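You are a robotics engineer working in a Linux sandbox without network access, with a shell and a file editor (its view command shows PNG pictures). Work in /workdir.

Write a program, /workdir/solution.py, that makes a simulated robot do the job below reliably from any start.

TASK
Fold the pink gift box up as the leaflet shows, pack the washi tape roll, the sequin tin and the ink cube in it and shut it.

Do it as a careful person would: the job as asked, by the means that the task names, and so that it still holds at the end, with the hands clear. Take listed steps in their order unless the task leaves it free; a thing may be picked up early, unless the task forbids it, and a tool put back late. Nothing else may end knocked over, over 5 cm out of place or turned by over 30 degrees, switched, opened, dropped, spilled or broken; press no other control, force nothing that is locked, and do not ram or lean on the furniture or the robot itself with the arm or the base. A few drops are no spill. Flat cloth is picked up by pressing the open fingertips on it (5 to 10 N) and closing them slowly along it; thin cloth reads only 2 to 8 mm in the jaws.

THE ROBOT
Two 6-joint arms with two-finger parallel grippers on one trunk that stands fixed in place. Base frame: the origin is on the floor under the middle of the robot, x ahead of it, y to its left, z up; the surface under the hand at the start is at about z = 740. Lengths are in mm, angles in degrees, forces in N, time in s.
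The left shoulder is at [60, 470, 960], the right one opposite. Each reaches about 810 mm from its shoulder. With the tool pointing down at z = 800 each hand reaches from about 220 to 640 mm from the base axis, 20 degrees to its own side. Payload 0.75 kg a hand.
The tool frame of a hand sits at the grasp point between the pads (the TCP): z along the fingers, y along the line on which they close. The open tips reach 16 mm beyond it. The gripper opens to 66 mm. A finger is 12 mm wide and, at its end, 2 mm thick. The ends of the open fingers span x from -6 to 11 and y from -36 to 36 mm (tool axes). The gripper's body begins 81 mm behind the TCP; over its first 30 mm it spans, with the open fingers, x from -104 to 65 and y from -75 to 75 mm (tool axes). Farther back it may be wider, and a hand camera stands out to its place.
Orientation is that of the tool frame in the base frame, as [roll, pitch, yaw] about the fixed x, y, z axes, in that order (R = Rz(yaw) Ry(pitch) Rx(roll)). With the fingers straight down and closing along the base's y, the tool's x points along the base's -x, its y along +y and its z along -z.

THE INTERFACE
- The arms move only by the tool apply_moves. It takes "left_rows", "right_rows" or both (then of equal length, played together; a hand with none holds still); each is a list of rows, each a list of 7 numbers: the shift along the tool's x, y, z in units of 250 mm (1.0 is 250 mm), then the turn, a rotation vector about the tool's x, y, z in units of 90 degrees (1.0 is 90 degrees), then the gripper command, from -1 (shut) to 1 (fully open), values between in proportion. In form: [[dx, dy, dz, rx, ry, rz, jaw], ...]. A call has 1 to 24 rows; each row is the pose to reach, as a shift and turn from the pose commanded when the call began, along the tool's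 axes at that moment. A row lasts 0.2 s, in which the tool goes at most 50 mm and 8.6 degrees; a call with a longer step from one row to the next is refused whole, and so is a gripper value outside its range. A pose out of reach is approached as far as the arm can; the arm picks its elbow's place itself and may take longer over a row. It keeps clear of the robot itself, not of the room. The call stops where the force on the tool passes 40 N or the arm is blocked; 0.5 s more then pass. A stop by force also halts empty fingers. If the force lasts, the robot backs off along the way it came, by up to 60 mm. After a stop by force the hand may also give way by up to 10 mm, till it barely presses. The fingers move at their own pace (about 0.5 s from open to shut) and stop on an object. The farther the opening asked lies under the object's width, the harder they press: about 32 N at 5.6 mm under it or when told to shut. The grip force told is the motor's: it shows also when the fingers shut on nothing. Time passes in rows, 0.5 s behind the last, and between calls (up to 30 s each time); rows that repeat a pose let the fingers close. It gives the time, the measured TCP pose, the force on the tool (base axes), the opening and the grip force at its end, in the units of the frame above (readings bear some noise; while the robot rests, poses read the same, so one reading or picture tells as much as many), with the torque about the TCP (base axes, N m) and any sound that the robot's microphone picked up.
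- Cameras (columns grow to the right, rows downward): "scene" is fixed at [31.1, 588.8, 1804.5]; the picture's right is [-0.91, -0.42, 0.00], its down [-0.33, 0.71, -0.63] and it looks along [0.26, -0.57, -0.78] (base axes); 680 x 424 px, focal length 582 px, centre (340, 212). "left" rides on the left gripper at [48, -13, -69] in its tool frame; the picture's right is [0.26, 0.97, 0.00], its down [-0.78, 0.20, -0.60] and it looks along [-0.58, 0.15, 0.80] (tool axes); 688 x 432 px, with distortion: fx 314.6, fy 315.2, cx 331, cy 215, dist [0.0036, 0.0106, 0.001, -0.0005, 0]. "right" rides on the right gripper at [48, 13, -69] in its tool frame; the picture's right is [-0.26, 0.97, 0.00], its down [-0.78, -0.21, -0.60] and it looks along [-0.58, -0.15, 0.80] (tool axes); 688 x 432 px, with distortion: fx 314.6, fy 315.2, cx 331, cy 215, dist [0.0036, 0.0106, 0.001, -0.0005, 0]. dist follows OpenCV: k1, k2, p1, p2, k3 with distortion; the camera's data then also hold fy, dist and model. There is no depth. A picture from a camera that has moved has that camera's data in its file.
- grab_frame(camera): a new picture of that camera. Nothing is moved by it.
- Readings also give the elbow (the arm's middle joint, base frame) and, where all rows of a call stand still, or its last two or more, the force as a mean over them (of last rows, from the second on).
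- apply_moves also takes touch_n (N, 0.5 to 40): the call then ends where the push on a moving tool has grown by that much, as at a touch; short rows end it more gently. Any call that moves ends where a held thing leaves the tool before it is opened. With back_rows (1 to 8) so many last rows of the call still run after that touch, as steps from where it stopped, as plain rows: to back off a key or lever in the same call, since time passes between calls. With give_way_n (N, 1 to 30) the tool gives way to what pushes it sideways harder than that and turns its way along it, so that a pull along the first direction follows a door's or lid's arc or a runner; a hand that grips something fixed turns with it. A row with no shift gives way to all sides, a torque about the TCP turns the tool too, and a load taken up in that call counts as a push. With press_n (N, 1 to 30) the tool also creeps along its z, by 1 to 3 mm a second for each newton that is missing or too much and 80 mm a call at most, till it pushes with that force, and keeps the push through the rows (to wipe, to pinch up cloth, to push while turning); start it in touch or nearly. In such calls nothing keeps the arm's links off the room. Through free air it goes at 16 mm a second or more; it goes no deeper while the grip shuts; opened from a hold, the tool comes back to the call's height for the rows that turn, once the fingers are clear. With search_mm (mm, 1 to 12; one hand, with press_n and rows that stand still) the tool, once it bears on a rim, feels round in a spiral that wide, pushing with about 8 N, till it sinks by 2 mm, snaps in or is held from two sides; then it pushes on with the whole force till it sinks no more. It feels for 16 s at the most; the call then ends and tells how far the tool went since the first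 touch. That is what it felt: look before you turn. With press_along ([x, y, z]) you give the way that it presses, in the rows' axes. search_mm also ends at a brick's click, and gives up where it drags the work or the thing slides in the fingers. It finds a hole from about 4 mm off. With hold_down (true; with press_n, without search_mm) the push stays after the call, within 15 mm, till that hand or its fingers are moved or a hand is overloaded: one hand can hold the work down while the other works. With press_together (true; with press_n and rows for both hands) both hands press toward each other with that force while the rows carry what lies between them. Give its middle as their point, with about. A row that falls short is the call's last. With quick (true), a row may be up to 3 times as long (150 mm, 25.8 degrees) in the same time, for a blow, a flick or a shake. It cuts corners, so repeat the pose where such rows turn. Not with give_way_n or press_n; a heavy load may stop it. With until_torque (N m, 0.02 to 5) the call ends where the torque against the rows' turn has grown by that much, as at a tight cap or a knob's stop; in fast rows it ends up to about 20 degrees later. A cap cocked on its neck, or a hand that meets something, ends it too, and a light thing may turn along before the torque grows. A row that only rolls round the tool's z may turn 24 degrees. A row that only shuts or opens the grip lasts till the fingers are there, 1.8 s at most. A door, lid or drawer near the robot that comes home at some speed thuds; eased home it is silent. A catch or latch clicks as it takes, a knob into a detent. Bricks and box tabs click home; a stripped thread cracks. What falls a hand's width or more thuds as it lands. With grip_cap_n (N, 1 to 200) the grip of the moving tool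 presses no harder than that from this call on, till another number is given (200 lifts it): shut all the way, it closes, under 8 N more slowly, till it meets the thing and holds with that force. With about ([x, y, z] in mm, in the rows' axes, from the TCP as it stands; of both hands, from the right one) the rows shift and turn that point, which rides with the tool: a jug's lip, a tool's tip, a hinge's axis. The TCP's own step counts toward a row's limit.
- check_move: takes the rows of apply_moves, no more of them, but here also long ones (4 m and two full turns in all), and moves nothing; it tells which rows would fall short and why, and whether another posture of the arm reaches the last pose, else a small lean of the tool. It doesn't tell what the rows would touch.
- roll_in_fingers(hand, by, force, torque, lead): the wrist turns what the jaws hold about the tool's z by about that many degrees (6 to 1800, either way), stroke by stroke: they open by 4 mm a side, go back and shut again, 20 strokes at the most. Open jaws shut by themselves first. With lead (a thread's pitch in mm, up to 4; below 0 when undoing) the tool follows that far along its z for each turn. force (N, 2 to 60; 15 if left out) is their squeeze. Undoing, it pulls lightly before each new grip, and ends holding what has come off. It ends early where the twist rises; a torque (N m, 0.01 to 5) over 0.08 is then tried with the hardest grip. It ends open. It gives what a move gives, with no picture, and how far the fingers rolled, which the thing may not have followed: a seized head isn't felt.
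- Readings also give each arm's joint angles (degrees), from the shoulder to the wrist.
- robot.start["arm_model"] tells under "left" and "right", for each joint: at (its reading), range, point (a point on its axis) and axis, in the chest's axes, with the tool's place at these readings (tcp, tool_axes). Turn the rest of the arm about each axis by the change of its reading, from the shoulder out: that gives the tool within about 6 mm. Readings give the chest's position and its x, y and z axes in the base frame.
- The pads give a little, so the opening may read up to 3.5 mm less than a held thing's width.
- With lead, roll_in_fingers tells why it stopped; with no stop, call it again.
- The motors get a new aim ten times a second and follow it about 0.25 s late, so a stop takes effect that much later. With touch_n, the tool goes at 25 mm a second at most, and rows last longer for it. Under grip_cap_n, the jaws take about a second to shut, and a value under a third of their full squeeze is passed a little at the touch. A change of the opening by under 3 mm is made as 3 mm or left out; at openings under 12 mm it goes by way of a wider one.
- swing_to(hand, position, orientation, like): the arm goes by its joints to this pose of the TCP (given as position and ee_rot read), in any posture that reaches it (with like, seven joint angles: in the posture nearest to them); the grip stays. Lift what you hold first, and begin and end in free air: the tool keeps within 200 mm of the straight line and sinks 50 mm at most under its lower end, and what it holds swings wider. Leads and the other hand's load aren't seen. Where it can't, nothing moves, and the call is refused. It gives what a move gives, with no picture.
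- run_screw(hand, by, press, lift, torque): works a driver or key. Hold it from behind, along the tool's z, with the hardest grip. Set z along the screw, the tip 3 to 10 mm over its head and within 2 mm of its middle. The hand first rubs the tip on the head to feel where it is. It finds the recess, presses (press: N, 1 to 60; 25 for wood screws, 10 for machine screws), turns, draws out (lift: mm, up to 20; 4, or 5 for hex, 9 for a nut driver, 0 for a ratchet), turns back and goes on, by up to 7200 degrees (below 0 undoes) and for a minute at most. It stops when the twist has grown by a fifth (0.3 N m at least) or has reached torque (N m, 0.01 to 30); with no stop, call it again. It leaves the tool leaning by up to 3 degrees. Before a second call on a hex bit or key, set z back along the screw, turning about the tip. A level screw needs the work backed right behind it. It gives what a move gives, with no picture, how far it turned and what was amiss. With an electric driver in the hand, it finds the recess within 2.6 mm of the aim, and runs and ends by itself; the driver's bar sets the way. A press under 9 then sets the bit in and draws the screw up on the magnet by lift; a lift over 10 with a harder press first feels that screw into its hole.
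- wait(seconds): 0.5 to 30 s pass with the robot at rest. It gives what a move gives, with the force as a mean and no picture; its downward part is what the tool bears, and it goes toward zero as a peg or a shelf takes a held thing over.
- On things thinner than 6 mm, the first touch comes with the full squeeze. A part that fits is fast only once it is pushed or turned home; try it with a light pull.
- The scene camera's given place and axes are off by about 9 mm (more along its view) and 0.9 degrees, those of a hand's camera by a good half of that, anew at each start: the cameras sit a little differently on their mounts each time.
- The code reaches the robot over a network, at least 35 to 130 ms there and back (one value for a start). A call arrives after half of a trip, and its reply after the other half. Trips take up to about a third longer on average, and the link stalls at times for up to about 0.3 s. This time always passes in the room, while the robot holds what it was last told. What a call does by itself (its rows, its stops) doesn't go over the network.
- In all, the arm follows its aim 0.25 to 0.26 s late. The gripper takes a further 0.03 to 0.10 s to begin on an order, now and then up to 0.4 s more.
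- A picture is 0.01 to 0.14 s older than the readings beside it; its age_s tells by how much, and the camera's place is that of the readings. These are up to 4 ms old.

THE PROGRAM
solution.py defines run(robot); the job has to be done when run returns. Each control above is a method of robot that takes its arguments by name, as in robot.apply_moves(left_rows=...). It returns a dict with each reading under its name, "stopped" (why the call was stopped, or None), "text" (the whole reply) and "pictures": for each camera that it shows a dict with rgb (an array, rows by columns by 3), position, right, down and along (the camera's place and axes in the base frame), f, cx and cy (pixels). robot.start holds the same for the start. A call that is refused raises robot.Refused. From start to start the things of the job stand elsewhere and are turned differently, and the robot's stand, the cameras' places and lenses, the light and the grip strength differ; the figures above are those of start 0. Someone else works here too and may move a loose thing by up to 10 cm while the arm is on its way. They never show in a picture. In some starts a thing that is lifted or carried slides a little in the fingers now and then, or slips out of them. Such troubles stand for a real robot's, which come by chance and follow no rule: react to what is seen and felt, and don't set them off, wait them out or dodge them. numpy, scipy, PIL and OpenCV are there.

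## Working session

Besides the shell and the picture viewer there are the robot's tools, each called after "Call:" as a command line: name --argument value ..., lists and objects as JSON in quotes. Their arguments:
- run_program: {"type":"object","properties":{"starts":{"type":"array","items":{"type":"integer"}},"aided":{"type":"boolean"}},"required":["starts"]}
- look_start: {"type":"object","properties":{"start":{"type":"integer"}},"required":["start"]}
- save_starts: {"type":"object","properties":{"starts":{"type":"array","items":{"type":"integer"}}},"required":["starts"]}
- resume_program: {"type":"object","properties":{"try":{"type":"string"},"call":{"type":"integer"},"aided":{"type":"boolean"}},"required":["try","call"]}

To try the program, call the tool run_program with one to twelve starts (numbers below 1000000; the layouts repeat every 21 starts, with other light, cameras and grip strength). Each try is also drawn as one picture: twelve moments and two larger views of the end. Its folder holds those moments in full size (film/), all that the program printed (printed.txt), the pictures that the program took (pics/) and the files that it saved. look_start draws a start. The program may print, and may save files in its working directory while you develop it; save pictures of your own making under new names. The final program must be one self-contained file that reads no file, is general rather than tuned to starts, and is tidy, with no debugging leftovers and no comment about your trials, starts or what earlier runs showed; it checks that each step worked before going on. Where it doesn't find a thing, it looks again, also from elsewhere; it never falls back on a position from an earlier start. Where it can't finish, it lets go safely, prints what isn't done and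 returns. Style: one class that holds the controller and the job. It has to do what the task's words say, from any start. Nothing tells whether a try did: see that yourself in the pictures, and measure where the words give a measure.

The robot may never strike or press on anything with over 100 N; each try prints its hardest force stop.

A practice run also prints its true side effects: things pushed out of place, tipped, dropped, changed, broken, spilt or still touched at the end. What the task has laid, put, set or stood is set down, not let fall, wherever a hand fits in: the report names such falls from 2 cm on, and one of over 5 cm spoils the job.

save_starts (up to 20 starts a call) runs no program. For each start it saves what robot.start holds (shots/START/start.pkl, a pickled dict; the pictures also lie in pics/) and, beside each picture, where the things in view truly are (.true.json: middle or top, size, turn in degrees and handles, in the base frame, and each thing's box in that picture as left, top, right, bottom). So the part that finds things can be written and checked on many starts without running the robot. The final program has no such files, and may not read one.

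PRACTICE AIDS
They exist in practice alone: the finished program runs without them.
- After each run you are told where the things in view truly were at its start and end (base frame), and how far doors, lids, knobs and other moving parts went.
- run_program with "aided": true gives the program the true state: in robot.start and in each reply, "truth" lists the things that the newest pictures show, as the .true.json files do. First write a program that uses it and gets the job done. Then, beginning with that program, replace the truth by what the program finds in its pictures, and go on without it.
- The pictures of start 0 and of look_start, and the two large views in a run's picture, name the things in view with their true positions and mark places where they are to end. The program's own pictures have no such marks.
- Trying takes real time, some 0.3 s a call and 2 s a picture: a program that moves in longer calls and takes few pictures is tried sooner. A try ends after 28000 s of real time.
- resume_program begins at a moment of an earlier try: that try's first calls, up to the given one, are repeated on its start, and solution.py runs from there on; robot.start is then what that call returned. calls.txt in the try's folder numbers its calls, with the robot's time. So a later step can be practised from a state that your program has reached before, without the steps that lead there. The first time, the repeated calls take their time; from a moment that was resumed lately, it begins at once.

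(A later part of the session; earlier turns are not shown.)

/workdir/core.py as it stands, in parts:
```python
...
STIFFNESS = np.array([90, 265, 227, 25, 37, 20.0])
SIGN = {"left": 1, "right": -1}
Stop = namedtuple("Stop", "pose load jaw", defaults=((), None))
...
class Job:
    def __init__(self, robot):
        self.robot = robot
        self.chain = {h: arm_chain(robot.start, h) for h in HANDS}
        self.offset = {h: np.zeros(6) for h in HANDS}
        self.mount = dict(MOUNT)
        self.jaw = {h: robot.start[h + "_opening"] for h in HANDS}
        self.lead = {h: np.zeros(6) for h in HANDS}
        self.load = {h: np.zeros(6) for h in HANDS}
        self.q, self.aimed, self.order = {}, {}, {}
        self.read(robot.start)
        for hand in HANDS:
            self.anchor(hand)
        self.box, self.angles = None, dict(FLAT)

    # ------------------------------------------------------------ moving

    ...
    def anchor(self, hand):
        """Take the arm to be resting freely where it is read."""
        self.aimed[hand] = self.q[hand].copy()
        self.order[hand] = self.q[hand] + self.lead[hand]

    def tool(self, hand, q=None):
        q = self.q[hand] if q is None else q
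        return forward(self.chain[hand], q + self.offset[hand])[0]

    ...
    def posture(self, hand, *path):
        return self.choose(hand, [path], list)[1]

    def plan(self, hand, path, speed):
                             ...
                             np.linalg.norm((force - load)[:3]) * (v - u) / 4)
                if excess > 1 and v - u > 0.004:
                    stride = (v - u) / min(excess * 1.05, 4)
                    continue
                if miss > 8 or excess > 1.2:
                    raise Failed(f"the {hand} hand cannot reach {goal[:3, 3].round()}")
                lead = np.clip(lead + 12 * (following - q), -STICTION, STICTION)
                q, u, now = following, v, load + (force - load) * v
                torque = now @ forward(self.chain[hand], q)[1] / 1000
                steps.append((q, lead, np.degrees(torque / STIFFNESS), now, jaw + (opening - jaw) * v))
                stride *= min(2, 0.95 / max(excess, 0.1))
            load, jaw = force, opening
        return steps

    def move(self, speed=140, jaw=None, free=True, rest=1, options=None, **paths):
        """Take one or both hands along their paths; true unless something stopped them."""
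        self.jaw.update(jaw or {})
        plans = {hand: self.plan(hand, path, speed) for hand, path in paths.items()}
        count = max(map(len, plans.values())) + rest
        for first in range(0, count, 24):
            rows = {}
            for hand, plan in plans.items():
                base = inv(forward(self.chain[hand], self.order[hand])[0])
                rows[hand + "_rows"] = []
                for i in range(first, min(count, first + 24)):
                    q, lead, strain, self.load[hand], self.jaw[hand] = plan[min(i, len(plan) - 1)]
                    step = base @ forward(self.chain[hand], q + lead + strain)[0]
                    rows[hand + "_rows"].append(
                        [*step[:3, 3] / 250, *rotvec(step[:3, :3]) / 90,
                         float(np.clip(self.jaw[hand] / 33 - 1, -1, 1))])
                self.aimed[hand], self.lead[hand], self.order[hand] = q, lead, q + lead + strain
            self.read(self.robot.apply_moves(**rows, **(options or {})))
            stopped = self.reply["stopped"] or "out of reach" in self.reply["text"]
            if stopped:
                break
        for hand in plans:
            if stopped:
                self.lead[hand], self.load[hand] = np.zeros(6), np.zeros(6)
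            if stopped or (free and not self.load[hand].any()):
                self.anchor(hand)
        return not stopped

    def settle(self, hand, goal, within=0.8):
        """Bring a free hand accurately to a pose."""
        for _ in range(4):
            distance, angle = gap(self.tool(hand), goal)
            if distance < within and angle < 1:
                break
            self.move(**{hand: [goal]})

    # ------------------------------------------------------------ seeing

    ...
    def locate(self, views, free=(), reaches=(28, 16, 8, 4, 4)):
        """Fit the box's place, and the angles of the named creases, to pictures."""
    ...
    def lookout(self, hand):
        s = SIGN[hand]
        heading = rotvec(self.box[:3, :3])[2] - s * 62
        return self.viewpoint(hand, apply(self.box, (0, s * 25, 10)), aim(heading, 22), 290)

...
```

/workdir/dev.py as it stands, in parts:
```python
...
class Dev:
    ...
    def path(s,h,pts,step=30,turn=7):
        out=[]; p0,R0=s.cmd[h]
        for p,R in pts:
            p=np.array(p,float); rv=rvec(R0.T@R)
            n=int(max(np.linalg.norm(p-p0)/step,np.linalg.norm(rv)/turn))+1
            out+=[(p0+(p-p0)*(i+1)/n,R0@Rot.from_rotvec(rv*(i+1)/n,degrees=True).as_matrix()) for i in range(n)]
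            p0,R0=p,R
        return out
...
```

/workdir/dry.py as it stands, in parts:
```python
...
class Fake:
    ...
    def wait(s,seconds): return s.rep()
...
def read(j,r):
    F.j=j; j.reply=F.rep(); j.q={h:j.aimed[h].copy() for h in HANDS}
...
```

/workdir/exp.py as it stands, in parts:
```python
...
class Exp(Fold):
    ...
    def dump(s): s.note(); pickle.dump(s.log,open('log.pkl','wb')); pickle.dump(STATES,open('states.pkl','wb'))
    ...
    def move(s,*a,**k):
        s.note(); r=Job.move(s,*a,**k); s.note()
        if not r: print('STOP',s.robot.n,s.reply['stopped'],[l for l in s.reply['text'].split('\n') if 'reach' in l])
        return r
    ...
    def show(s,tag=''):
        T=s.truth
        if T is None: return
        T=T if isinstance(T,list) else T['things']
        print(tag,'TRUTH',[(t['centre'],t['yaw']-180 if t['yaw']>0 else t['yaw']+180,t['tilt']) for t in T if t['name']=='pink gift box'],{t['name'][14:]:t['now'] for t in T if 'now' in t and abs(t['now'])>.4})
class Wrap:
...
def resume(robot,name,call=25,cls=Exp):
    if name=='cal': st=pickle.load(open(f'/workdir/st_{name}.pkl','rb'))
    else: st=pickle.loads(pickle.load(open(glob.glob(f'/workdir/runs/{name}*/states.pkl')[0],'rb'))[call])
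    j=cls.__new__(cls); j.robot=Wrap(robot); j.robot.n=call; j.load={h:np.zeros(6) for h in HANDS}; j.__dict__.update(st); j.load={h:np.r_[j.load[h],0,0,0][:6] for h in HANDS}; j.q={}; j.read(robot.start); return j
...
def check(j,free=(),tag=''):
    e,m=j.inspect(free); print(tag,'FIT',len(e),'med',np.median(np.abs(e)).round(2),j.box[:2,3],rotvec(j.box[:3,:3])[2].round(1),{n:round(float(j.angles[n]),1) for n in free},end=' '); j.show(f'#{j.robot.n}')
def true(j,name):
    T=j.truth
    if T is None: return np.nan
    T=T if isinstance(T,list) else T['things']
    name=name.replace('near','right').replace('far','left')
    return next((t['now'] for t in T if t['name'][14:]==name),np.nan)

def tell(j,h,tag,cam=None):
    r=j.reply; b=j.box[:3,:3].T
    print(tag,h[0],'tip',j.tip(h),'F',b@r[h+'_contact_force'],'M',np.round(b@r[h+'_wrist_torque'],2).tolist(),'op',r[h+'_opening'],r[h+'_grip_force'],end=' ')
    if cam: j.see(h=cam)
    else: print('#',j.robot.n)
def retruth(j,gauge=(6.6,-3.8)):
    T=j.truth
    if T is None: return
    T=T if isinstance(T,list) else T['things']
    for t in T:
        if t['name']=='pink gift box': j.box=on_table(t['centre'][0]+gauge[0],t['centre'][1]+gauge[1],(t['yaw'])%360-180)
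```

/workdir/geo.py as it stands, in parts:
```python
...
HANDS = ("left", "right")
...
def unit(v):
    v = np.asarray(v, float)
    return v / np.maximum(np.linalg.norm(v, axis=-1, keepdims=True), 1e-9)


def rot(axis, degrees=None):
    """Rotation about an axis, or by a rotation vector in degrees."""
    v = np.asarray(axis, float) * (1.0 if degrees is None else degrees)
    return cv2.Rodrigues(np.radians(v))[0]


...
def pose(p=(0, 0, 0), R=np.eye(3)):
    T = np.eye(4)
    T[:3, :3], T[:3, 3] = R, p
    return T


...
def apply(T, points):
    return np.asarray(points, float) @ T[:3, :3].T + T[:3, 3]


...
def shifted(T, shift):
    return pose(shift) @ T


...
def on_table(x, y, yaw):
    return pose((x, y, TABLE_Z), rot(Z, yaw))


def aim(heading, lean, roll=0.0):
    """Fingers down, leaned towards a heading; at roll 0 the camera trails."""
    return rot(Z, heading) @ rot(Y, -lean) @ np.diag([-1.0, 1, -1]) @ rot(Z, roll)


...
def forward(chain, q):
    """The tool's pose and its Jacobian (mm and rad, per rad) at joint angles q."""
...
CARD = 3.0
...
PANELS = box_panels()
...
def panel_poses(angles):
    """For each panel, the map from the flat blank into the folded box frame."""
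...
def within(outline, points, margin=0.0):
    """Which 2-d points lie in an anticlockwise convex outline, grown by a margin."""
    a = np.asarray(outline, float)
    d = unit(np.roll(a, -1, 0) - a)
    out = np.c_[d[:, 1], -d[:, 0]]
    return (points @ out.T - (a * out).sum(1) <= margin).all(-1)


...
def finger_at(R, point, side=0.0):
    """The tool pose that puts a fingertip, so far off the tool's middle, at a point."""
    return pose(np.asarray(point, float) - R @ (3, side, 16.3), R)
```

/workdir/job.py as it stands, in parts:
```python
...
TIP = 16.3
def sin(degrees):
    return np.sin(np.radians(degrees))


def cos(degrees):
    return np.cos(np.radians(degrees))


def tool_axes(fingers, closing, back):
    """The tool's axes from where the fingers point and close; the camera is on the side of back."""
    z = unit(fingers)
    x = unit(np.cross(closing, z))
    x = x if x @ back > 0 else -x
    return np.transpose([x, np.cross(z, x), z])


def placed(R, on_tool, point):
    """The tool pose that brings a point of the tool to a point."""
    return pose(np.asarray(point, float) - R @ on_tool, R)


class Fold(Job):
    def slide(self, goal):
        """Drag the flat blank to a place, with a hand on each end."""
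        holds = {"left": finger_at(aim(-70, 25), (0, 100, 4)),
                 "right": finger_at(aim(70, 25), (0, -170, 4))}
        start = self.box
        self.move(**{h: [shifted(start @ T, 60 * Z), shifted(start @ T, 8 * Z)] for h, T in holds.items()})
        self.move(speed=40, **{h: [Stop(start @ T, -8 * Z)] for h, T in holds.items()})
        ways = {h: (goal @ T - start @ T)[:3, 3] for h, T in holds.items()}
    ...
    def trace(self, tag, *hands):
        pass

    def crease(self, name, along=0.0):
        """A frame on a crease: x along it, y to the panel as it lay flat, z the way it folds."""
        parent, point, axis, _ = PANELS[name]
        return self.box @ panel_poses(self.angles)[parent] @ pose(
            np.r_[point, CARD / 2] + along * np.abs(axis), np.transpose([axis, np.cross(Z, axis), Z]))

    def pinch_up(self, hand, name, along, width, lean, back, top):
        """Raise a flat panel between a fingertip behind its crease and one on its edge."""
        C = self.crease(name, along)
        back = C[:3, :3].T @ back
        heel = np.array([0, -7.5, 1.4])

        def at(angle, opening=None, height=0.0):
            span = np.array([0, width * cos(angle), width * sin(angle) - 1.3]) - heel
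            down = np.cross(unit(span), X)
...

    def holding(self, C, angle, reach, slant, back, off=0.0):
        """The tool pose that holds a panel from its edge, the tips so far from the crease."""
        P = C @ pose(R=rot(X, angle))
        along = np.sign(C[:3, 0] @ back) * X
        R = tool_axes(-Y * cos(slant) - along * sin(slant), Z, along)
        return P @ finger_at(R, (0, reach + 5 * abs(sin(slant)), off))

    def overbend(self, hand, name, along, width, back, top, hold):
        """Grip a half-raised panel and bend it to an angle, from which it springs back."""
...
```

Call:
resume_program --try "031_start3" --call 65 --aided true

```text
start 3: the program ran to its end; ended at 151 s after 13 calls; force stops 0; side effects: none; picture: runs/032_start3/film.png
truly, at the start (base frame, mm): pink gift box middle [416.0, 35.0, 741.0], turned 179.0 degrees; washi tape roll middle [380.0, -333.0, 750.0], turned -89.0 degrees; pink gift box inside top [416.0, 33.0, 743.0], turned 179.0 degrees; sequin tin middle [453.0, -317.0, 750.0], turned -84.0 degrees; ink cube middle [537.0, -336.0, 750.0], turned -82.0 degrees; pink gift box right side middle [312.0, 37.0, 741.0], turned to 0.0 degrees (shut 90.0, open 0.0); price board middle [409.0, -487.0, 777.0], turned -90.0 degrees; ball nut middle [329.0, -455.0, 752.0], turned -90.0 degrees; pink gift box right front ear middle [314.0, 134.0, 741.0], turned to -0.0 degrees (shut 90.0, open 0.0); pink gift box lid flap middle [411.0, -233.0, 741.0], turned to 0.0 degrees (shut 90.0, open 0.0); pink gift box front wall middle [418.0, 129.0, 741.0], turned to -0.0 degrees (shut 90.0, open 0.0); pink gift box right back ear middle [310.0, -57.0, 741.0], turned to 0.0 degrees (shut 90.0, open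 0.0); header sign middle [489.0, -487.0, 779.0], turned -90.0 degrees; pink gift box wall top middle [419.0, 155.0, 741.0], turned to -0.0 degrees (shut 90.0, open 0.0); pink gift box back wall middle [414.0, -59.0, 741.0], turned to -0.0 degrees (shut 90.0, open 0.0); stand post middle [574.0, -452.0, 835.0], turned -90.0 degrees
truly, at the end (base frame, mm): pink gift box middle [428.0, 64.0, 742.0], turned -171.0 degrees; washi tape roll middle [380.0, -333.0, 750.0], turned -89.0 degrees; pink gift box inside top [428.0, 62.0, 743.0], turned -171.0 degrees; sequin tin middle [453.0, -317.0, 750.0], turned -84.0 degrees; ink cube middle [537.0, -336.0, 750.0], turned -82.0 degrees; pink gift box left side middle [530.0, 80.0, 743.0], turned to 4.1 degrees (shut 90.0, open 0.0); pink gift box left front ear middle [515.0, 175.0, 743.0], turned to 0.4 degrees (shut 90.0, open 0.0); pink gift box front wall middle [413.0, 157.0, 742.0], turned to 0.3 degrees (shut 90.0, open 0.0); pink gift box wall top middle [409.0, 183.0, 742.0], turned to 0.3 degrees (shut 90.0, open 0.0); pink gift box left back ear middle [545.0, -13.0, 743.0], turned to 0.3 degrees (shut 90.0, open 0.0); pink gift box inner wall middle [405.0, 208.0, 742.0], turned to -0.0 degrees (shut 90.0, open 0.0); pink gift box back wall middle [442.0, -29.0, 742.0], turned to 0.0 degrees (shut 90.0, open 0.0); pink gift box right back ear middle [358.0, -42.0, 764.0], turned to -1.1 degrees (shut 90.0, open 0.0); pink gift box right side middle [344.0, 51.0, 764.0], turned to 81.2 degrees (shut 90.0, open 0.0); pink gift box right front ear middle [328.0, 146.0, 764.0], turned to -1.1 degrees (shut 90.0, open 0.0); pink gift box right lid wing middle [363.0, -134.0, 742.0], turned to 0.6 degrees (shut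 90.0, open 0.0)
truly, parts that move: pink gift box right side turns from 90 (shut) to 0 (open) degrees: 0 at the start, 0 to 138.3 on the way, 81.2 at the end; pink gift box right front ear turns from 90 (shut) to 0 (open) degrees: -0 at the start, -5.3 to 0.1 on the way, -1.1 at the end; pink gift box lid flap turns from 90 (shut) to 0 (open) degrees: 0 at the start, 0 to 0.3 on the way, 0.3 at the end; pink gift box front wall turns from 90 (shut) to 0 (open) degrees: -0 at the start, -0 to 0.5 on the way, 0.3 at the end; pink gift box right back ear turns from 90 (shut) to 0 (open) degrees: 0 at the start, -5.5 to 0 on the way, -1.1 at the end; pink gift box wall top turns from 90 (shut) to 0 (open) degrees: -0 at the start, -0 to 0.3 on the way, 0.3 at the end; pink gift box back wall turns from 90 (shut) to 0 (open) degrees: -0 at the start, -0.3 to 0.2 on the way, 0 at the end; pink gift box right lid wing turns from 90 (shut) to 0 (open) degrees: 0.6 at the start, 0.6 to 0.6 on the way, 0.6 at the end
hover  A [ 1.  -7.6  7.8] B [ 1.2 47.3  4.9] F [-6. -6.  2.] op 54.9 0.0 dq [0.13, 0.8, -0.45] lead [0.13, 0.8, -0.45] 
dn  A [-1.  -8.   2.4] B [-0.7 47.2 -0.3] F [-11. -12.  20.] op 55.2 0.1 dq [-0.5, 2.08, 1.04] lead [-0.13, 0.8, -0.45] 
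sh  A [-1.2 -6.6  2.3] B [-1.1 46.2  0.2] F [8. 8. 8.] op 52.9 7.8 dq [-0.14, 0.57, 1.73] lead [0.13, -0.8, 0.45] 
4  A [-1.9 -7.1  2.4] B [-1.9 45.8  3.4] F [7. 7. 9.] op 52.9 8.6 dq [-0.1, 0.73, 1.33] lead [0.13, -0.8, 0.45] 
10  A [-2.7 -7.5  2.5] B [-2.9 44.8  8. ] F [9. 8. 8.] op 52.6 7.6 dq [0.01, 0.89, 0.94] lead [0.13, -0.8, 0.45] 
15  A [-2.9 -7.7  3. ] B [-3.  43.6 12.1] F [8. 8. 8.] op 52.1 7.7 dq [0.06, 0.8, 1.27] lead [0.13, -0.8, 0.45] 
20  A [-4.9 -5.1  3.2] B [-4.8 41.3 15.2] F [5. 6. 6.] op 47.9 5.6 dq [0.28, 0.95, 0.89] lead [0.13, -0.8, 0.45] 19.1
25  A [-6.4  3.1  3.8] B [-6.1 20.1  9.4] F [2. 1. 2.] op 17.9 0.0 dq [-0.06, 0.77, 0.65] lead [0.13, -0.8, 0.45]
```

```bash
cd /workdir; python - <<'E'
s=open('job.py').read()
a=s.index('    def pinch_up(self'); b=s.index('    def holding(self')
s=s[:a]+'''    def pinch_up(self, hand, name, along, width, lean, back, tilt, push):
        """Raise a panel off the table between a fingertip behind its crease and one on its edge."""
        C, start = self.crease(name, along), self.angles[name]
        back = C[:3, :3].T @ back
        heel = np.array([0, -4.0, 1.4])

        def span(angle):
            return np.array([0, width * cos(angle), width * sin(angle) - 1.3]) - heel

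        def at(angle, opening=None, height=0.0):
            across = rot(X, -start * width / (width - heel[1])) @ span(angle)
            R = tool_axes(np.cross(unit(across), X) * cos(lean) - np.sign(back[0]) * X * sin(lean), across, back)
            half = (opening or np.linalg.norm(across) * cos(start)) / 2
            finger = (3 + 5 * np.clip(lean / 10, -1, 1), -np.sign(R[:, 1] @ across) * half, TIP)
            return C @ placed(R, finger, heel + height * Z)

        def pressed(angle, push, share=1.0, opening=None):
            T = at(angle, opening)
            twist = share * np.cross(apply(C, heel) - T[:3, 3], -push * Z)
            return Stop(T, np.r_[-push * Z, twist + min(angle - start, 20) * 6 * C[:3, 0]])

        wide, top = span(start)[1] + 6, start + tilt
        self.move(**{hand: [Stop(self.posture(hand, at(start, wide, 60), at(start, wide), at(top)), jaw=wide),
                            at(start, wide, 6)]})
        self.settle(hand, at(start, wide, 3))
        self.move(speed=40, **{hand: [pressed(start, 12, 0, wide), pressed(start, 12, 0.6, wide)]})
        self.trace("down", hand)
        self.move(jaw={hand: 0}, rest=7, options=dict(grip_cap_n=8), **{hand: [pressed(start, 12, 0.6)]})
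        self.trace("shut", hand)
        self.move(speed=80, **{hand: [pressed(start + 4, push)] + [
            pressed(a, push) for a in np.linspace(start + 12, top, 6)]})
        self.trace("top", hand)
        self.read(self.robot.wait(seconds=4))
        rest = 0.62 * (top - 11)
        self.move(speed=90, **{hand: [pressed(top - 8, 10), Stop(at(top - 15), jaw=wide + 4), at(top - 20, height=60)]})
        self.angles[name] = rest

'''+s[b:]
open('job.py','w').write(s)
E
cat > solution.py <<'E'
import sys; sys.path.insert(0,'/workdir')
from exp import *
def run(robot):
    j=resume(robot,'031',65)
    try: go(j)
    finally: j.dump()
def go(j):
    h='left'; fake=j.robot.start.get('fake'); retruth(j)
    j.trace=lambda t,*hs:[tell(j,k,t,'right' if t in('top',) else None) for k in hs if t in ('top','closed','shut')]
    j.angles['near side']=81
    for name in ('far side',):
        back=j.box[:3,1]
        for k in range(2):
            j.pinch_up(h,name,35,45,20,back,60,17); tell(j,h,'off','right'); retruth(j)
            if not fake: j.angles[name]=true(j,name)
            if j.angles[name]>24: break
        else: return
        for top,hold in ((108,2),(139,6)):
            j.overbend(h,name,42,45,back,top,hold); tell(j,h,'off','right'); retruth(j)
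            if not fake: j.angles[name]=true(j,name)
            if j.angles[name]<40: return
    check(j,('near side','far side'))
E
python dry.py
```

```text
[]
dry ok 43.699999999999996
```

Call:
resume_program --try "031_start3" --call 65 --aided true

```text
start 3: the program ran to its end; ended at 199 s after 31 calls; force stops 0; side effects: none; picture: runs/033_start3/film.png
truly, at the start (base frame, mm): pink gift box middle [416.0, 35.0, 741.0], turned 179.0 degrees; washi tape roll middle [380.0, -333.0, 750.0], turned -89.0 degrees; pink gift box inside top [416.0, 33.0, 743.0], turned 179.0 degrees; sequin tin middle [453.0, -317.0, 750.0], turned -84.0 degrees; ink cube middle [537.0, -336.0, 750.0], turned -82.0 degrees; pink gift box right side middle [312.0, 37.0, 741.0], turned to 0.0 degrees (shut 90.0, open 0.0); price board middle [409.0, -487.0, 777.0], turned -90.0 degrees; ball nut middle [329.0, -455.0, 752.0], turned -90.0 degrees; pink gift box right front ear middle [314.0, 134.0, 741.0], turned to -0.0 degrees (shut 90.0, open 0.0); pink gift box lid flap middle [411.0, -233.0, 741.0], turned to 0.0 degrees (shut 90.0, open 0.0); pink gift box front wall middle [418.0, 129.0, 741.0], turned to -0.0 degrees (shut 90.0, open 0.0); pink gift box right back ear middle [310.0, -57.0, 741.0], turned to 0.0 degrees (shut 90.0, open 0.0); header sign middle [489.0, -487.0, 779.0], turned -90.0 degrees; pink gift box wall top middle [419.0, 155.0, 741.0], turned to -0.0 degrees (shut 90.0, open 0.0); pink gift box back wall middle [414.0, -59.0, 741.0], turned to -0.0 degrees (shut 90.0, open 0.0); stand post middle [574.0, -452.0, 835.0], turned -90.0 degrees
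truly, at the end (base frame, mm): pink gift box middle [423.0, 68.0, 742.0], turned -171.0 degrees; washi tape roll middle [380.0, -333.0, 750.0], turned -89.0 degrees; pink gift box inside top [423.0, 66.0, 743.0], turned -171.0 degrees; sequin tin middle [453.0, -317.0, 750.0], turned -84.0 degrees; ink cube middle [537.0, -336.0, 750.0], turned -82.0 degrees; pink gift box right back ear middle [353.0, -38.0, 764.0], turned to -1.1 degrees (shut 90.0, open 0.0); pink gift box right front ear middle [323.0, 150.0, 764.0], turned to -1.1 degrees (shut 90.0, open 0.0); pink gift box right lid wing middle [358.0, -130.0, 742.0], turned to 0.6 degrees (shut 90.0, open 0.0); pink gift box back wall middle [437.0, -25.0, 742.0], turned to -0.2 degrees (shut 90.0, open 0.0); pink gift box lid middle [451.0, -113.0, 742.0], turned to 0.1 degrees (shut 90.0, open 0.0); pink gift box wall top middle [404.0, 187.0, 742.0], turned to 0.3 degrees (shut 90.0, open 0.0); pink gift box inner wall middle [400.0, 212.0, 742.0], turned to -0.0 degrees (shut 90.0, open 0.0); pink gift box front wall middle [408.0, 161.0, 742.0], turned to 0.1 degrees (shut 90.0, open 0.0); pink gift box right side middle [339.0, 55.0, 764.0], turned to 80.9 degrees (shut 90.0, open 0.0); pink gift box left back ear middle [522.0, -11.0, 763.0], turned to 0.2 degrees (shut 90.0, open 0.0); pink gift box left front ear middle [493.0, 177.0, 763.0], turned to 0.0 degrees (shut 90.0, open 0.0)
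truly, parts that move: pink gift box right side turns from 90 (shut) to 0 (open) degrees: 0 at the start, 0 to 81.4 on the way, 80.9 at the end; pink gift box right front ear turns from 90 (shut) to 0 (open) degrees: -0 at the start, -1.1 to -0 on the way, -1.1 at the end; pink gift box lid flap turns from 90 (shut) to 0 (open) degrees: 0 at the start, 0 to 0 on the way, 0 at the end; pink gift box front wall turns from 90 (shut) to 0 (open) degrees: -0 at the start, -0 to 0.5 on the way, 0.1 at the end; pink gift box right back ear turns from 90 (shut) to 0 (open) degrees: 0 at the start, -1.1 to 0 on the way, -1.1 at the end; pink gift box wall top turns from 90 (shut) to 0 (open) degrees: -0 at the start, -0 to 0.3 on the way, 0.3 at the end; pink gift box back wall turns from 90 (shut) to 0 (open) degrees: -0 at the start, -0.5 to 0.5 on the way, -0.2 at the end; pink gift box inner wall turns from 90 (shut) to 0 (open) degrees: -0 at the start, -0 to -0 on the way, -0 at the end
shut l tip [104.1  33.9   3.1] F [ 8.5 -7.5  5.9] M [0.03, 0.29, -0.02] op 48.7 7.1 # 72
top l tip [92.7 36.7 21.7] F [-4.1  6.  26.6] M [0.16, 0.52, 0.0] op 41.4 7.2 #74  TRUTH [([425.0, 63.0, 741.0], 10.0, 0)] {'left side': 55.5, 'front wall': 0.5, 'right back ear': -1.1, 'right side': 81.3, 'right front ear': -1.1, 'right lid wing': 0.6}
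off l tip [96.5 30.5 80.3] F [-0.3 -0.2 -3.4] M [-0.15, -0.06, -0.1] op 58.8 0.0 #77  TRUTH [([424.0, 62.0, 742.0], 9.0, 0)] {'left side': 29.1, 'front wall': 0.5, 'right back ear': -1.1, 'right lid wing': 0.6, 'right side': 81.2, 'right front ear': -1.1}
! far side slant 31 [ 24.2  57.9  51.3  38.9  76.2 -63.2]
closed l tip [91.3 42.4 24.3] F [10.6 -6.2 -2.9] M [-0.05, 0.25, -0.05] op 2.2 20.4 # 79
top l tip [72.2 44.6 26.8] F [ 4.6 -4.1 -4.4] M [-0.02, 0.23, -0.14] op 2.2 19.9 #81  TRUTH [([421.0, 67.0, 742.0], 9.0, 0)] {'left side': 106.1, 'right back ear': -1.1, 'back wall': 0.5, 'right side': 81.1, 'right front ear': -1.1, 'right lid wing': 0.6}
off l tip [105.8  43.1  69. ] F [ 2.  -1.9 -4.1] M [-0.08, 0.02, 0.03] op 45.6 0.1 #85  TRUTH [([423.0, 65.0, 742.0], 9.0, 0)] {'left side': 58.6, 'right back ear': -1.1, 'right lid wing': 0.6, 'right side': 81.0}
! far side slant 10 [ 33.7  52.9  52.9  12.   74.5 -50.6]
closed l tip [83.  42.4 16.5] F [10.4 -9.  -2.7] M [0.04, 0.15, 0.01] op 4.2 2.3 # 87
top l tip [68.5 43.3 14. ] F [ 1.  -0.5  2.8] M [-0.11, 0.25, -0.11] op 4.5 3.4 #89  TRUTH [([418.0, 68.0, 741.0], 9.0, 0)] {'left side': 130.1, 'right side': 81.0, 'right front ear': -1.1, 'right back ear': -1.1, 'right lid wing': 0.6}
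off l tip [78.4 42.1 70.9] F [ 0.8 -0.3 -3.7] M [-0.14, -0.03, 0.05] op 45.6 0.1 #93  TRUTH [([423.0, 68.0, 742.0], 9.0, 0)] {'left side': 77.1, 'right back ear': -1.1, 'right side': 80.9, 'right lid wing': 0.6, 'right front ear': -1.1}
 FIT 489 med 0.46 [433.1  65.2] 7.8 {'near side': 81.2, 'far side': 86.2} #96 TRUTH [([423.0, 68.0, 742.0], 9.0, 0)] {'right back ear': -1.1, 'right front ear': -1.1, 'right lid wing': 0.6, 'right side': 80.9}
```

```bash
cd /workdir
python - <<'E'
s=open('core.py').read()
s=s.replace("float(np.clip(self.jaw[hand] / 33 - 1, -1, 1))])","min(self.jaw[hand] / 33 - 1, 1.0) if self.jaw[hand] >= 12 else -1.0])")
s=s.replace('''        """Take the arm to be resting freely where it is read."""
        self.aimed[hand] = self.q[hand].copy()
        self.order[hand] = self.q[hand] + self.lead[hand]
''','''        """Take the arm to be resting, with the load that is planned for it, where it is read."""
        self.aimed[hand] = self.q[hand].copy()
        self.order[hand] = self.q[hand] + self.lead[hand] + self.strain(hand, self.q[hand], self.load[hand])

    def strain(self, hand, q, load):
        """How far the soft joints give under a force (N) and torque (N mm) at the tool."""
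        return np.degrees(load @ forward(self.chain[hand], q)[1] / 1000 / STIFFNESS)
''')
s=s.replace('''                torque = now @ forward(self.chain[hand], q)[1] / 1000
                steps.append((q, lead, np.degrees(torque / STIFFNESS), now,''','''                steps.append((q, lead, self.strain(hand, q, now), now,''')
s=s.replace('''        """Bring a free hand accurately to a pose."""
        for _ in range(4):''','''        """Bring a hand accurately to a pose."""
        for _ in range(4):''').replace('''            self.move(**{hand: [goal]})

    # ----''','''            self.anchor(hand)
            self.move(speed=60, **{hand: [Stop(goal, self.load[hand])]})

    # ----''')
open('core.py','w').write(s)
s=open('job.py').read()
s+='''
    def hold_floor(self, hand, y, push):
        """Pin the floor to the table with the shut fingers."""
        s = SIGN[hand]
        T = self.box @ finger_at(aim(-s * 82, 30, s * 90), (0, y, 3.5))
        above = [T @ pose((0, 0, -d)) for d in (75, 8)]
        self.move(**{hand: [Stop(self.posture(hand, *above), jaw=0), above[1]]})
        self.settle(hand, above[1], 2)
        self.move(speed=50, **{hand: [T, Stop(T, -push * Z)]})

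    def withdraw(self, hand, distance=75):
        T = self.tool(hand)
        self.move(**{hand: [T, T @ pose((0, 0, -distance))]})

    def fold_ear(self, hand, name, R, reach, top):
        """Sweep an ear in with the shut fingers, to an angle from which it springs back."""
        C = self.crease(name, np.sign(PANELS[name][3][0][0]) * 124.6)
        up = C[:3, 0] * np.sign(C[2, 0])
        finger = shut_fingers() @ R.T
        finger = finger[(finger - finger[0]) @ up < 16]

        def at(angle, clear=0.0, force=0.0):
            P = C @ pose(R=rot(X, angle))
            touch = finger[(finger @ P[:3, 2]).argmax()]
            level = touch + up * (16 - (touch - finger[0]) @ up)
            return Stop(pose(apply(P, (0, reach, -CARD / 2 - clear)) - level, R), force * P[:3, 2])

        start = self.angles[name]
        first = at(start, 8).pose
        self.move(**{hand: [Stop(self.posture(hand, shifted(first, 50 * Z), first, at(top).pose), jaw=0), first]})
        self.move(speed=70, **{hand: [at(a, 0, 0.5 + a / 60) for a in np.linspace(start, top, 12)]})
        self.trace("swept", hand)
        self.settle(hand, at(top).pose, 1.5)
        self.trace("top", hand)
        self.read(self.robot.wait(seconds=4))
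        self.angles[name] = 0.655 * (top - 11)
        way = [at(a, 0, f) for a, f in zip(np.linspace(top, self.angles[name] - 10, 5), np.linspace(2.5, 0, 5))]
        self.move(speed=90, **{hand: way + [shifted(way[-1].pose, 50 * Z)]})
'''
s=s.replace('''class Fold(Job):''','''def shut_fingers():
    """Points on the shut fingers in the tool frame; the first is the middle of the tips."""
    return np.array([(3, 0, TIP)] + [(x, side * (1.6 + 0.43 * u), TIP - u) for u in range(0, 40, 2)
                                     for x in (-2 - 0.19 * u, 8.1 + 0.21 * u) for side in (-1, 1)])


class Fold(Job):''')
open('job.py','w').write(s)
E
cat > solution.py <<'E'
import sys; sys.path.insert(0,'/workdir')
from exp import *
def run(robot):
    j=resume(robot,'033',96)
    try: go(j)
    finally: j.dump()
def go(j):
    fake=j.robot.start.get('fake'); j.box=on_table(429.6,64.2,9); j.angles.update({'near side':81,'far side':77})
    j.trace=lambda t,*hs:[tell(j,k,t,'scene' if t in('top',) else None) for k in hs]
    for hand,other,end,reach,lean in (('left','right','front',32,15),('right','left','back',28,33)):
        s=SIGN[hand]
        j.hold_floor(other,-s*40,14); tell(j,other,'hold')
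        for side in ('near','far'):
            j.fold_ear(hand,f'{side} {end} ear',aim(-s*50,lean),reach,138); tell(j,hand,'off',hand)
        j.withdraw(other)
        j.move(**{h:[j.posture(h,j.lookout(h))] for h in HANDS})
    check(j)
E
python dry.py
```

```text
[]
dry ok 60.500000000000014
```

Call:
resume_program --try "033_start3" --call 96 --aided true

```text
start 3: the program ran to its end; ended at 299 s after 50 calls; force stops 0; side effects: none; picture: runs/034_start3/film.png
truly, at the start (base frame, mm): pink gift box middle [416.0, 35.0, 741.0], turned 179.0 degrees; washi tape roll middle [380.0, -333.0, 750.0], turned -89.0 degrees; pink gift box inside top [416.0, 33.0, 743.0], turned 179.0 degrees; sequin tin middle [453.0, -317.0, 750.0], turned -84.0 degrees; ink cube middle [537.0, -336.0, 750.0], turned -82.0 degrees; pink gift box right side middle [312.0, 37.0, 741.0], turned to 0.0 degrees (shut 90.0, open 0.0); price board middle [409.0, -487.0, 777.0], turned -90.0 degrees; ball nut middle [329.0, -455.0, 752.0], turned -90.0 degrees; pink gift box right front ear middle [314.0, 134.0, 741.0], turned to -0.0 degrees (shut 90.0, open 0.0); pink gift box lid flap middle [411.0, -233.0, 741.0], turned to 0.0 degrees (shut 90.0, open 0.0); pink gift box front wall middle [418.0, 129.0, 741.0], turned to -0.0 degrees (shut 90.0, open 0.0); pink gift box right back ear middle [310.0, -57.0, 741.0], turned to 0.0 degrees (shut 90.0, open 0.0); header sign middle [489.0, -487.0, 779.0], turned -90.0 degrees; pink gift box wall top middle [419.0, 155.0, 741.0], turned to -0.0 degrees (shut 90.0, open 0.0); pink gift box back wall middle [414.0, -59.0, 741.0], turned to -0.0 degrees (shut 90.0, open 0.0); stand post middle [574.0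, -452.0, 835.0], turned -90.0 degrees
truly, at the end (base frame, mm): pink gift box middle [428.0, 70.0, 742.0], turned -169.0 degrees; washi tape roll middle [380.0, -333.0, 750.0], turned -89.0 degrees; pink gift box inside top [428.0, 68.0, 743.0], turned -169.0 degrees; sequin tin middle [453.0, -317.0, 750.0], turned -84.0 degrees; ink cube middle [537.0, -336.0, 750.0], turned -82.0 degrees; pink gift box right front ear middle [325.0, 149.0, 764.0], turned to -1.3 degrees (shut 90.0, open 0.0); pink gift box right back ear middle [362.0, -38.0, 764.0], turned to -1.3 degrees (shut 90.0, open 0.0); pink gift box right lid wing middle [371.0, -131.0, 742.0], turned to 0.6 degrees (shut 90.0, open 0.0); pink gift box inner wall middle [400.0, 213.0, 743.0], turned to 0.8 degrees (shut 90.0, open 0.0); pink gift box wall top middle [405.0, 188.0, 742.0], turned to -0.1 degrees (shut 90.0, open 0.0); pink gift box front wall middle [410.0, 162.0, 742.0], turned to 0.7 degrees (shut 90.0, open 0.0); pink gift box back wall middle [446.0, -23.0, 742.0], turned to 0.0 degrees (shut 90.0, open 0.0); pink gift box right side middle [344.0, 54.0, 764.0], turned to 81.3 degrees (shut 90.0, open 0.0); pink gift box lid middle [462.0, -110.0, 742.0], turned to -0.0 degrees (shut 90.0, open 0.0); pink gift box left front ear middle [493.0, 181.0, 764.0], turned to -0.5 degrees (shut 90.0, open 0.0); pink gift box left back ear middle [529.0, -6.0, 764.0], turned to -0.4 degrees (shut 90.0, open 0.0)
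truly, parts that move: pink gift box right side turns from 90 (shut) to 0 (open) degrees: 0 at the start, 0 to 134.7 on the way, 81.3 at the end; pink gift box right front ear turns from 90 (shut) to 0 (open) degrees: -0 at the start, -1.3 to 0.2 on the way, -1.3 at the end; pink gift box lid flap turns from 90 (shut) to 0 (open) degrees: 0 at the start, 0 to 0 on the way, 0 at the end; pink gift box front wall turns from 90 (shut) to 0 (open) degrees: -0 at the start, -0 to 0.9 on the way, 0.7 at the end; pink gift box right back ear turns from 90 (shut) to 0 (open) degrees: 0 at the start, -1.4 to 0.1 on the way, -1.3 at the end; pink gift box wall top turns from 90 (shut) to 0 (open) degrees: -0 at the start, -0.1 to 0.3 on the way, -0.1 at the end; pink gift box back wall turns from 90 (shut) to 0 (open) degrees: -0 at the start, -0.5 to 0.5 on the way, 0 at the end; pink gift box inner wall turns from 90 (shut) to 0 (open) degrees: -0 at the start, -0 to 1.1 on the way, 0.8 at the end
UTH [([424.0, 69.0, 741.0], 9.0, 0)] {'right side': 124.9, 'right back ear': -1.0, 'left side': 77.0}
off l tip [-41.5  92.9  85.2] F [ 0.3 -0.7 -4.1] M [-0.17, -0.05, 0.04] op 0.0 13.8 #106  TRUTH [([424.0, 69.0, 741.0], 9.0, 0)] {'right back ear': -1.0, 'right side': 81.4, 'left side': 77.0}
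swept l tip [86.5 64.9 39.7] F [-4.7 14.1  7.7] M [-0.02, -0.06, -0.06] op 0.0 14.7 # 108
top l tip [52.6 40.5 33.9] F [-6.1  0.4  8.4] M [-0.16, -0.1, -0.05] op 0.0 13.9 #113  TRUTH [([425.0, 69.0, 741.0], 8.0, 0)] {'left side': 132.8, 'left front ear': -1.3, 'left back ear': -1.3, 'right back ear': -1.0, 'right side': 81.4, 'inner wall': 0.8}
off l tip [66.7 94.5 75.7] F [ 0.2 -1.1 -4.4] M [-0.17, -0.04, -0.03] op 0.0 14.2 #116  TRUTH [([425.0, 69.0, 741.0], 8.0, 0)] {'left front ear': -1.3, 'right back ear': -1.0, 'right side': 81.4, 'left back ear': -1.4, 'left side': 79.1, 'inner wall': 0.8}
hold l tip [ 0.6 40.4  3.2] F [-0.1  4.  17.2] M [-0.04, 0.1, -0.07] op 0.0 13.7 # 121
swept r tip [-52.2 -35.4  36.3] F [-3.2 -5.   3. ] M [0.14, -0.05, 0.0] op 0.0 15.6 # 123
top r tip [-48.8 -43.   35. ] F [ 2.2  7.3 -3.1] M [-0.15, 0.08, -0.01] op 0.0 15.7 #128  TRUTH [([426.0, 67.0, 741.0], 8.0, 0)] {'front wall': 0.8, 'right side': 134.6, 'right back ear': -1.0, 'inner wall': 0.8, 'left front ear': -1.3, 'left side': 79.0, 'left back ear': -1.4, 'right lid wing': 0.6}
off r tip [-43.9 -98.9  84.2] F [ 0.   0.1 -5.2] M [0.08, -0.14, 0.06] op 0.0 15.6 #131  TRUTH [([426.0, 66.0, 741.0], 9.0, 0)] {'front wall': 0.8, 'right back ear': -1.4, 'right front ear': -1.3, 'right side': 81.4, 'inner wall': 0.8, 'left front ear': -1.3, 'left side': 79.0, 'right lid wing': 0.6}
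swept r tip [ 85.3 -68.5  41.8] F [ -5.5 -10.8   7.8] M [-0.1, 0.15, 0.03] op 0.0 15.1 # 133
top r tip [ 64.5 -58.5  24.8] F [ 3.3  2.5 -0.9] M [-0.07, 0.09, 0.0] op 0.0 16.0 #138  TRUTH [([429.0, 69.0, 741.0], 11.0, 0)] {'front wall': 0.8, 'left side': 80.7, 'right front ear': -1.3, 'right side': 81.3, 'inner wall': 0.8}
off r tip [ 68.2 -91.3  64.2] F [ 3.7  3.  -4.1] M [-0.01, -0.04, 0.02] op 0.0 16.0 #141  TRUTH [([429.0, 68.0, 741.0], 11.0, 0)] {'front wall': 0.8, 'right front ear': -1.3, 'right side': 81.3, 'inner wall': 0.8, 'left front ear': -0.5, 'left side': 80.7}
 FIT 351 med 0.85 [440.5  67.6] 9.2 {} #146 TRUTH [([428.0, 70.0, 742.0], 11.0, 0)] {'right front ear': -1.3, 'right back ear': -1.3, 'right lid wing': 0.6, 'inner wall': 0.8, 'front wall': 0.7, 'right side': 81.3, 'left front ear': -0.5}
```

```bash
cd /workdir
python - <<'E'
s=open('job.py').read()
a=s.index('    def fold_ear(self')
s=s[:a]+'''    def touching(self, name, angle, R, spot, clear=0.0):
        """The tool pose at which the shut fingers, their tips over a spot of a panel, touch its outside."""
        P = self.box @ panel_poses({**self.angles, name: angle})[name]
        finger = shut_fingers() @ (P[:3, :3].T @ R).T
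        finger += np.r_[spot, 0] - finger[0]
        depth = finger[within(HULLS[name], finger[:, :2]), 2].max()
        return finger_at(R, apply(P, np.r_[spot, -depth - clear]))

    def fold_ear(self, hand, name, top):
        """Sweep an ear in with the shut fingers, to an angle from which it springs back."""
        sx, sy = np.sign(PANELS[name][3][0])
        reach = 42 if sy > 0 else 37

        def at(angle, clear=0.0, force=0.0):
            bearing = np.interp(angle, (65, 156), (90, 125))
            R = self.box[:3, :3] @ aim(np.degrees(np.arctan2(-sy * sin(bearing), -sx * cos(bearing))), 48)
            normal = (self.box @ panel_poses({**self.angles, name: angle})[name])[:3, 2]
            return Stop(self.touching(name, angle, R, (sx * 93, sy * (68.2 + reach)), clear), force * normal)

        start = self.angles[name]
        first = at(start, 8).pose
        self.move(**{hand: [Stop(self.posture(hand, shifted(first, 60 * Z), first, at(65).pose, at(top).pose), jaw=0), first]})
        self.settle(hand, first, 2)
        for part in np.array_split(np.linspace(start, top, 15), 3):
            self.move(speed=70, **{hand: [at(a, 0, 1 + a / 50) for a in part]})
            self.trace("part", hand)
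        self.settle(hand, at(top).pose, 1.5)
        self.trace("top", hand)
        self.read(self.robot.wait(seconds=4))
        self.angles[name] = 0.655 * (top - 11)
        way = [at(a, 0, f) for a, f in zip(np.linspace(top, self.angles[name] - 10, 5), np.linspace(3.5, 0, 5))]
        self.move(speed=90, **{hand: way + [shifted(way[-1].pose, 60 * Z)]})
'''
open('job.py','w').write(s)
E
cat > solution.py <<'E'
import sys; sys.path.insert(0,'/workdir')
from exp import *
def run(robot):
    j=resume(robot,'033',96)
    try: go(j)
    finally: j.dump()
def go(j):
    fake=j.robot.start.get('fake'); j.box=on_table(429.6,64.2,9); j.angles.update({'near side':81,'far side':77})
    j.trace=lambda t,*hs:[tell(j,k,t,'scene') for k in hs]
    for hand,other,end,top in (('left','right','front',138),('right','left','back',156)):
        s=SIGN[hand]
        j.hold_floor(other,-s*40,14)
        for side in ('near','far'):
            j.fold_ear(hand,f'{side} {end} ear',top); tell(j,hand,'off',hand)
            if true(j,f'{side} {end} ear')<30: return
        j.withdraw(other)
        j.move(**{h:[j.posture(h,j.lookout(h))] for h in HANDS})
    check(j)
E
sed -i "s/abs(t\['now'\])>.4/abs(t['now'])>1.5/" exp.py
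python dry.py
```

```text
[]Traceback (most recent call last):
  File "/workdir/dry.py", line 34, in <module>
    with contextlib.redirect_stdout(buf): m.run(F)
                                          ~~~~~^^^
  File "/workdir/solution.py", line 5, in run
    try: go(j)
         ~~^^^
  File "/workdir/solution.py", line 14, in go
    j.fold_ear(hand,f'{side} {end} ear',top); tell(j,hand,'off',hand)
    ~~~~~~~~~~^^^^^^^^^^^^^^^^^^^^^^^^^^^^^^
  File "/workdir/job.py", line 170, in fold_ear
    self.move(**{hand: [Stop(self.posture(hand, shifted(first, 60 * Z), first, at(65).pose, at(top).pose), jaw=0), first]})
                             ~~~~~~~~~~~~^^^^^^^^^^^^^^^^^^^^^^^^^^^^^^^^^^^^^^^^^^^^^^^^^^^^^^^^^^^^^^^^
  File "/workdir/core.py", line 93, in posture
    return self.choose(hand, [path], list)[1]
           ~~~~~~~~~~~^^^^^^^^^^^^^^^^^^^^
  File "/workdir/core.py", line 89, in choose
    raise Failed(f"the {hand} hand cannot reach {path_for(choices[0])[0][:3, 3].round()}")
core.Failed: the right hand cannot reach [557. -32. 820.]
```

```bash
cd /workdir; python - <<'E'
s=open('job.py').read()
s=s.replace("reach = 42 if sy > 0 else 37","reach = 46 if sy > 0 else 40").replace("np.interp(angle, (65, 156), (90, 125))","np.interp(angle, (75, 156), (100 if sx > 0 > sy else 90, 125))").replace("-sx * cos(bearing))), 48)","-sx * cos(bearing))), 52)").replace("(sx * 93, sy","(sx * 92, sy")
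open('job.py','w').write(s)
E
python dry.py
```

```text
[]Traceback (most recent call last):
  File "/workdir/dry.py", line 34, in <module>
    with contextlib.redirect_stdout(buf): m.run(F)
                                          ~~~~~^^^
  File "/workdir/solution.py", line 5, in run
    try: go(j)
         ~~^^^
  File "/workdir/solution.py", line 14, in go
    j.fold_ear(hand,f'{side} {end} ear',top); tell(j,hand,'off',hand)
    ~~~~~~~~~~^^^^^^^^^^^^^^^^^^^^^^^^^^^^^^
  File "/workdir/job.py", line 170, in fold_ear
    self.move(**{hand: [Stop(self.posture(hand, shifted(first, 60 * Z), first, at(65).pose, at(top).pose), jaw=0), first]})
                             ~~~~~~~~~~~~^^^^^^^^^^^^^^^^^^^^^^^^^^^^^^^^^^^^^^^^^^^^^^^^^^^^^^^^^^^^^^^^
  File "/workdir/core.py", line 93, in posture
    return self.choose(hand, [path], list)[1]
           ~~~~~~~~~~~^^^^^^^^^^^^^^^^^^^^
  File "/workdir/core.py", line 89, in choose
    raise Failed(f"the {hand} hand cannot reach {path_for(choices[0])[0][:3, 3].round()}")
core.Failed: the right hand cannot reach [556. -36. 818.]
```

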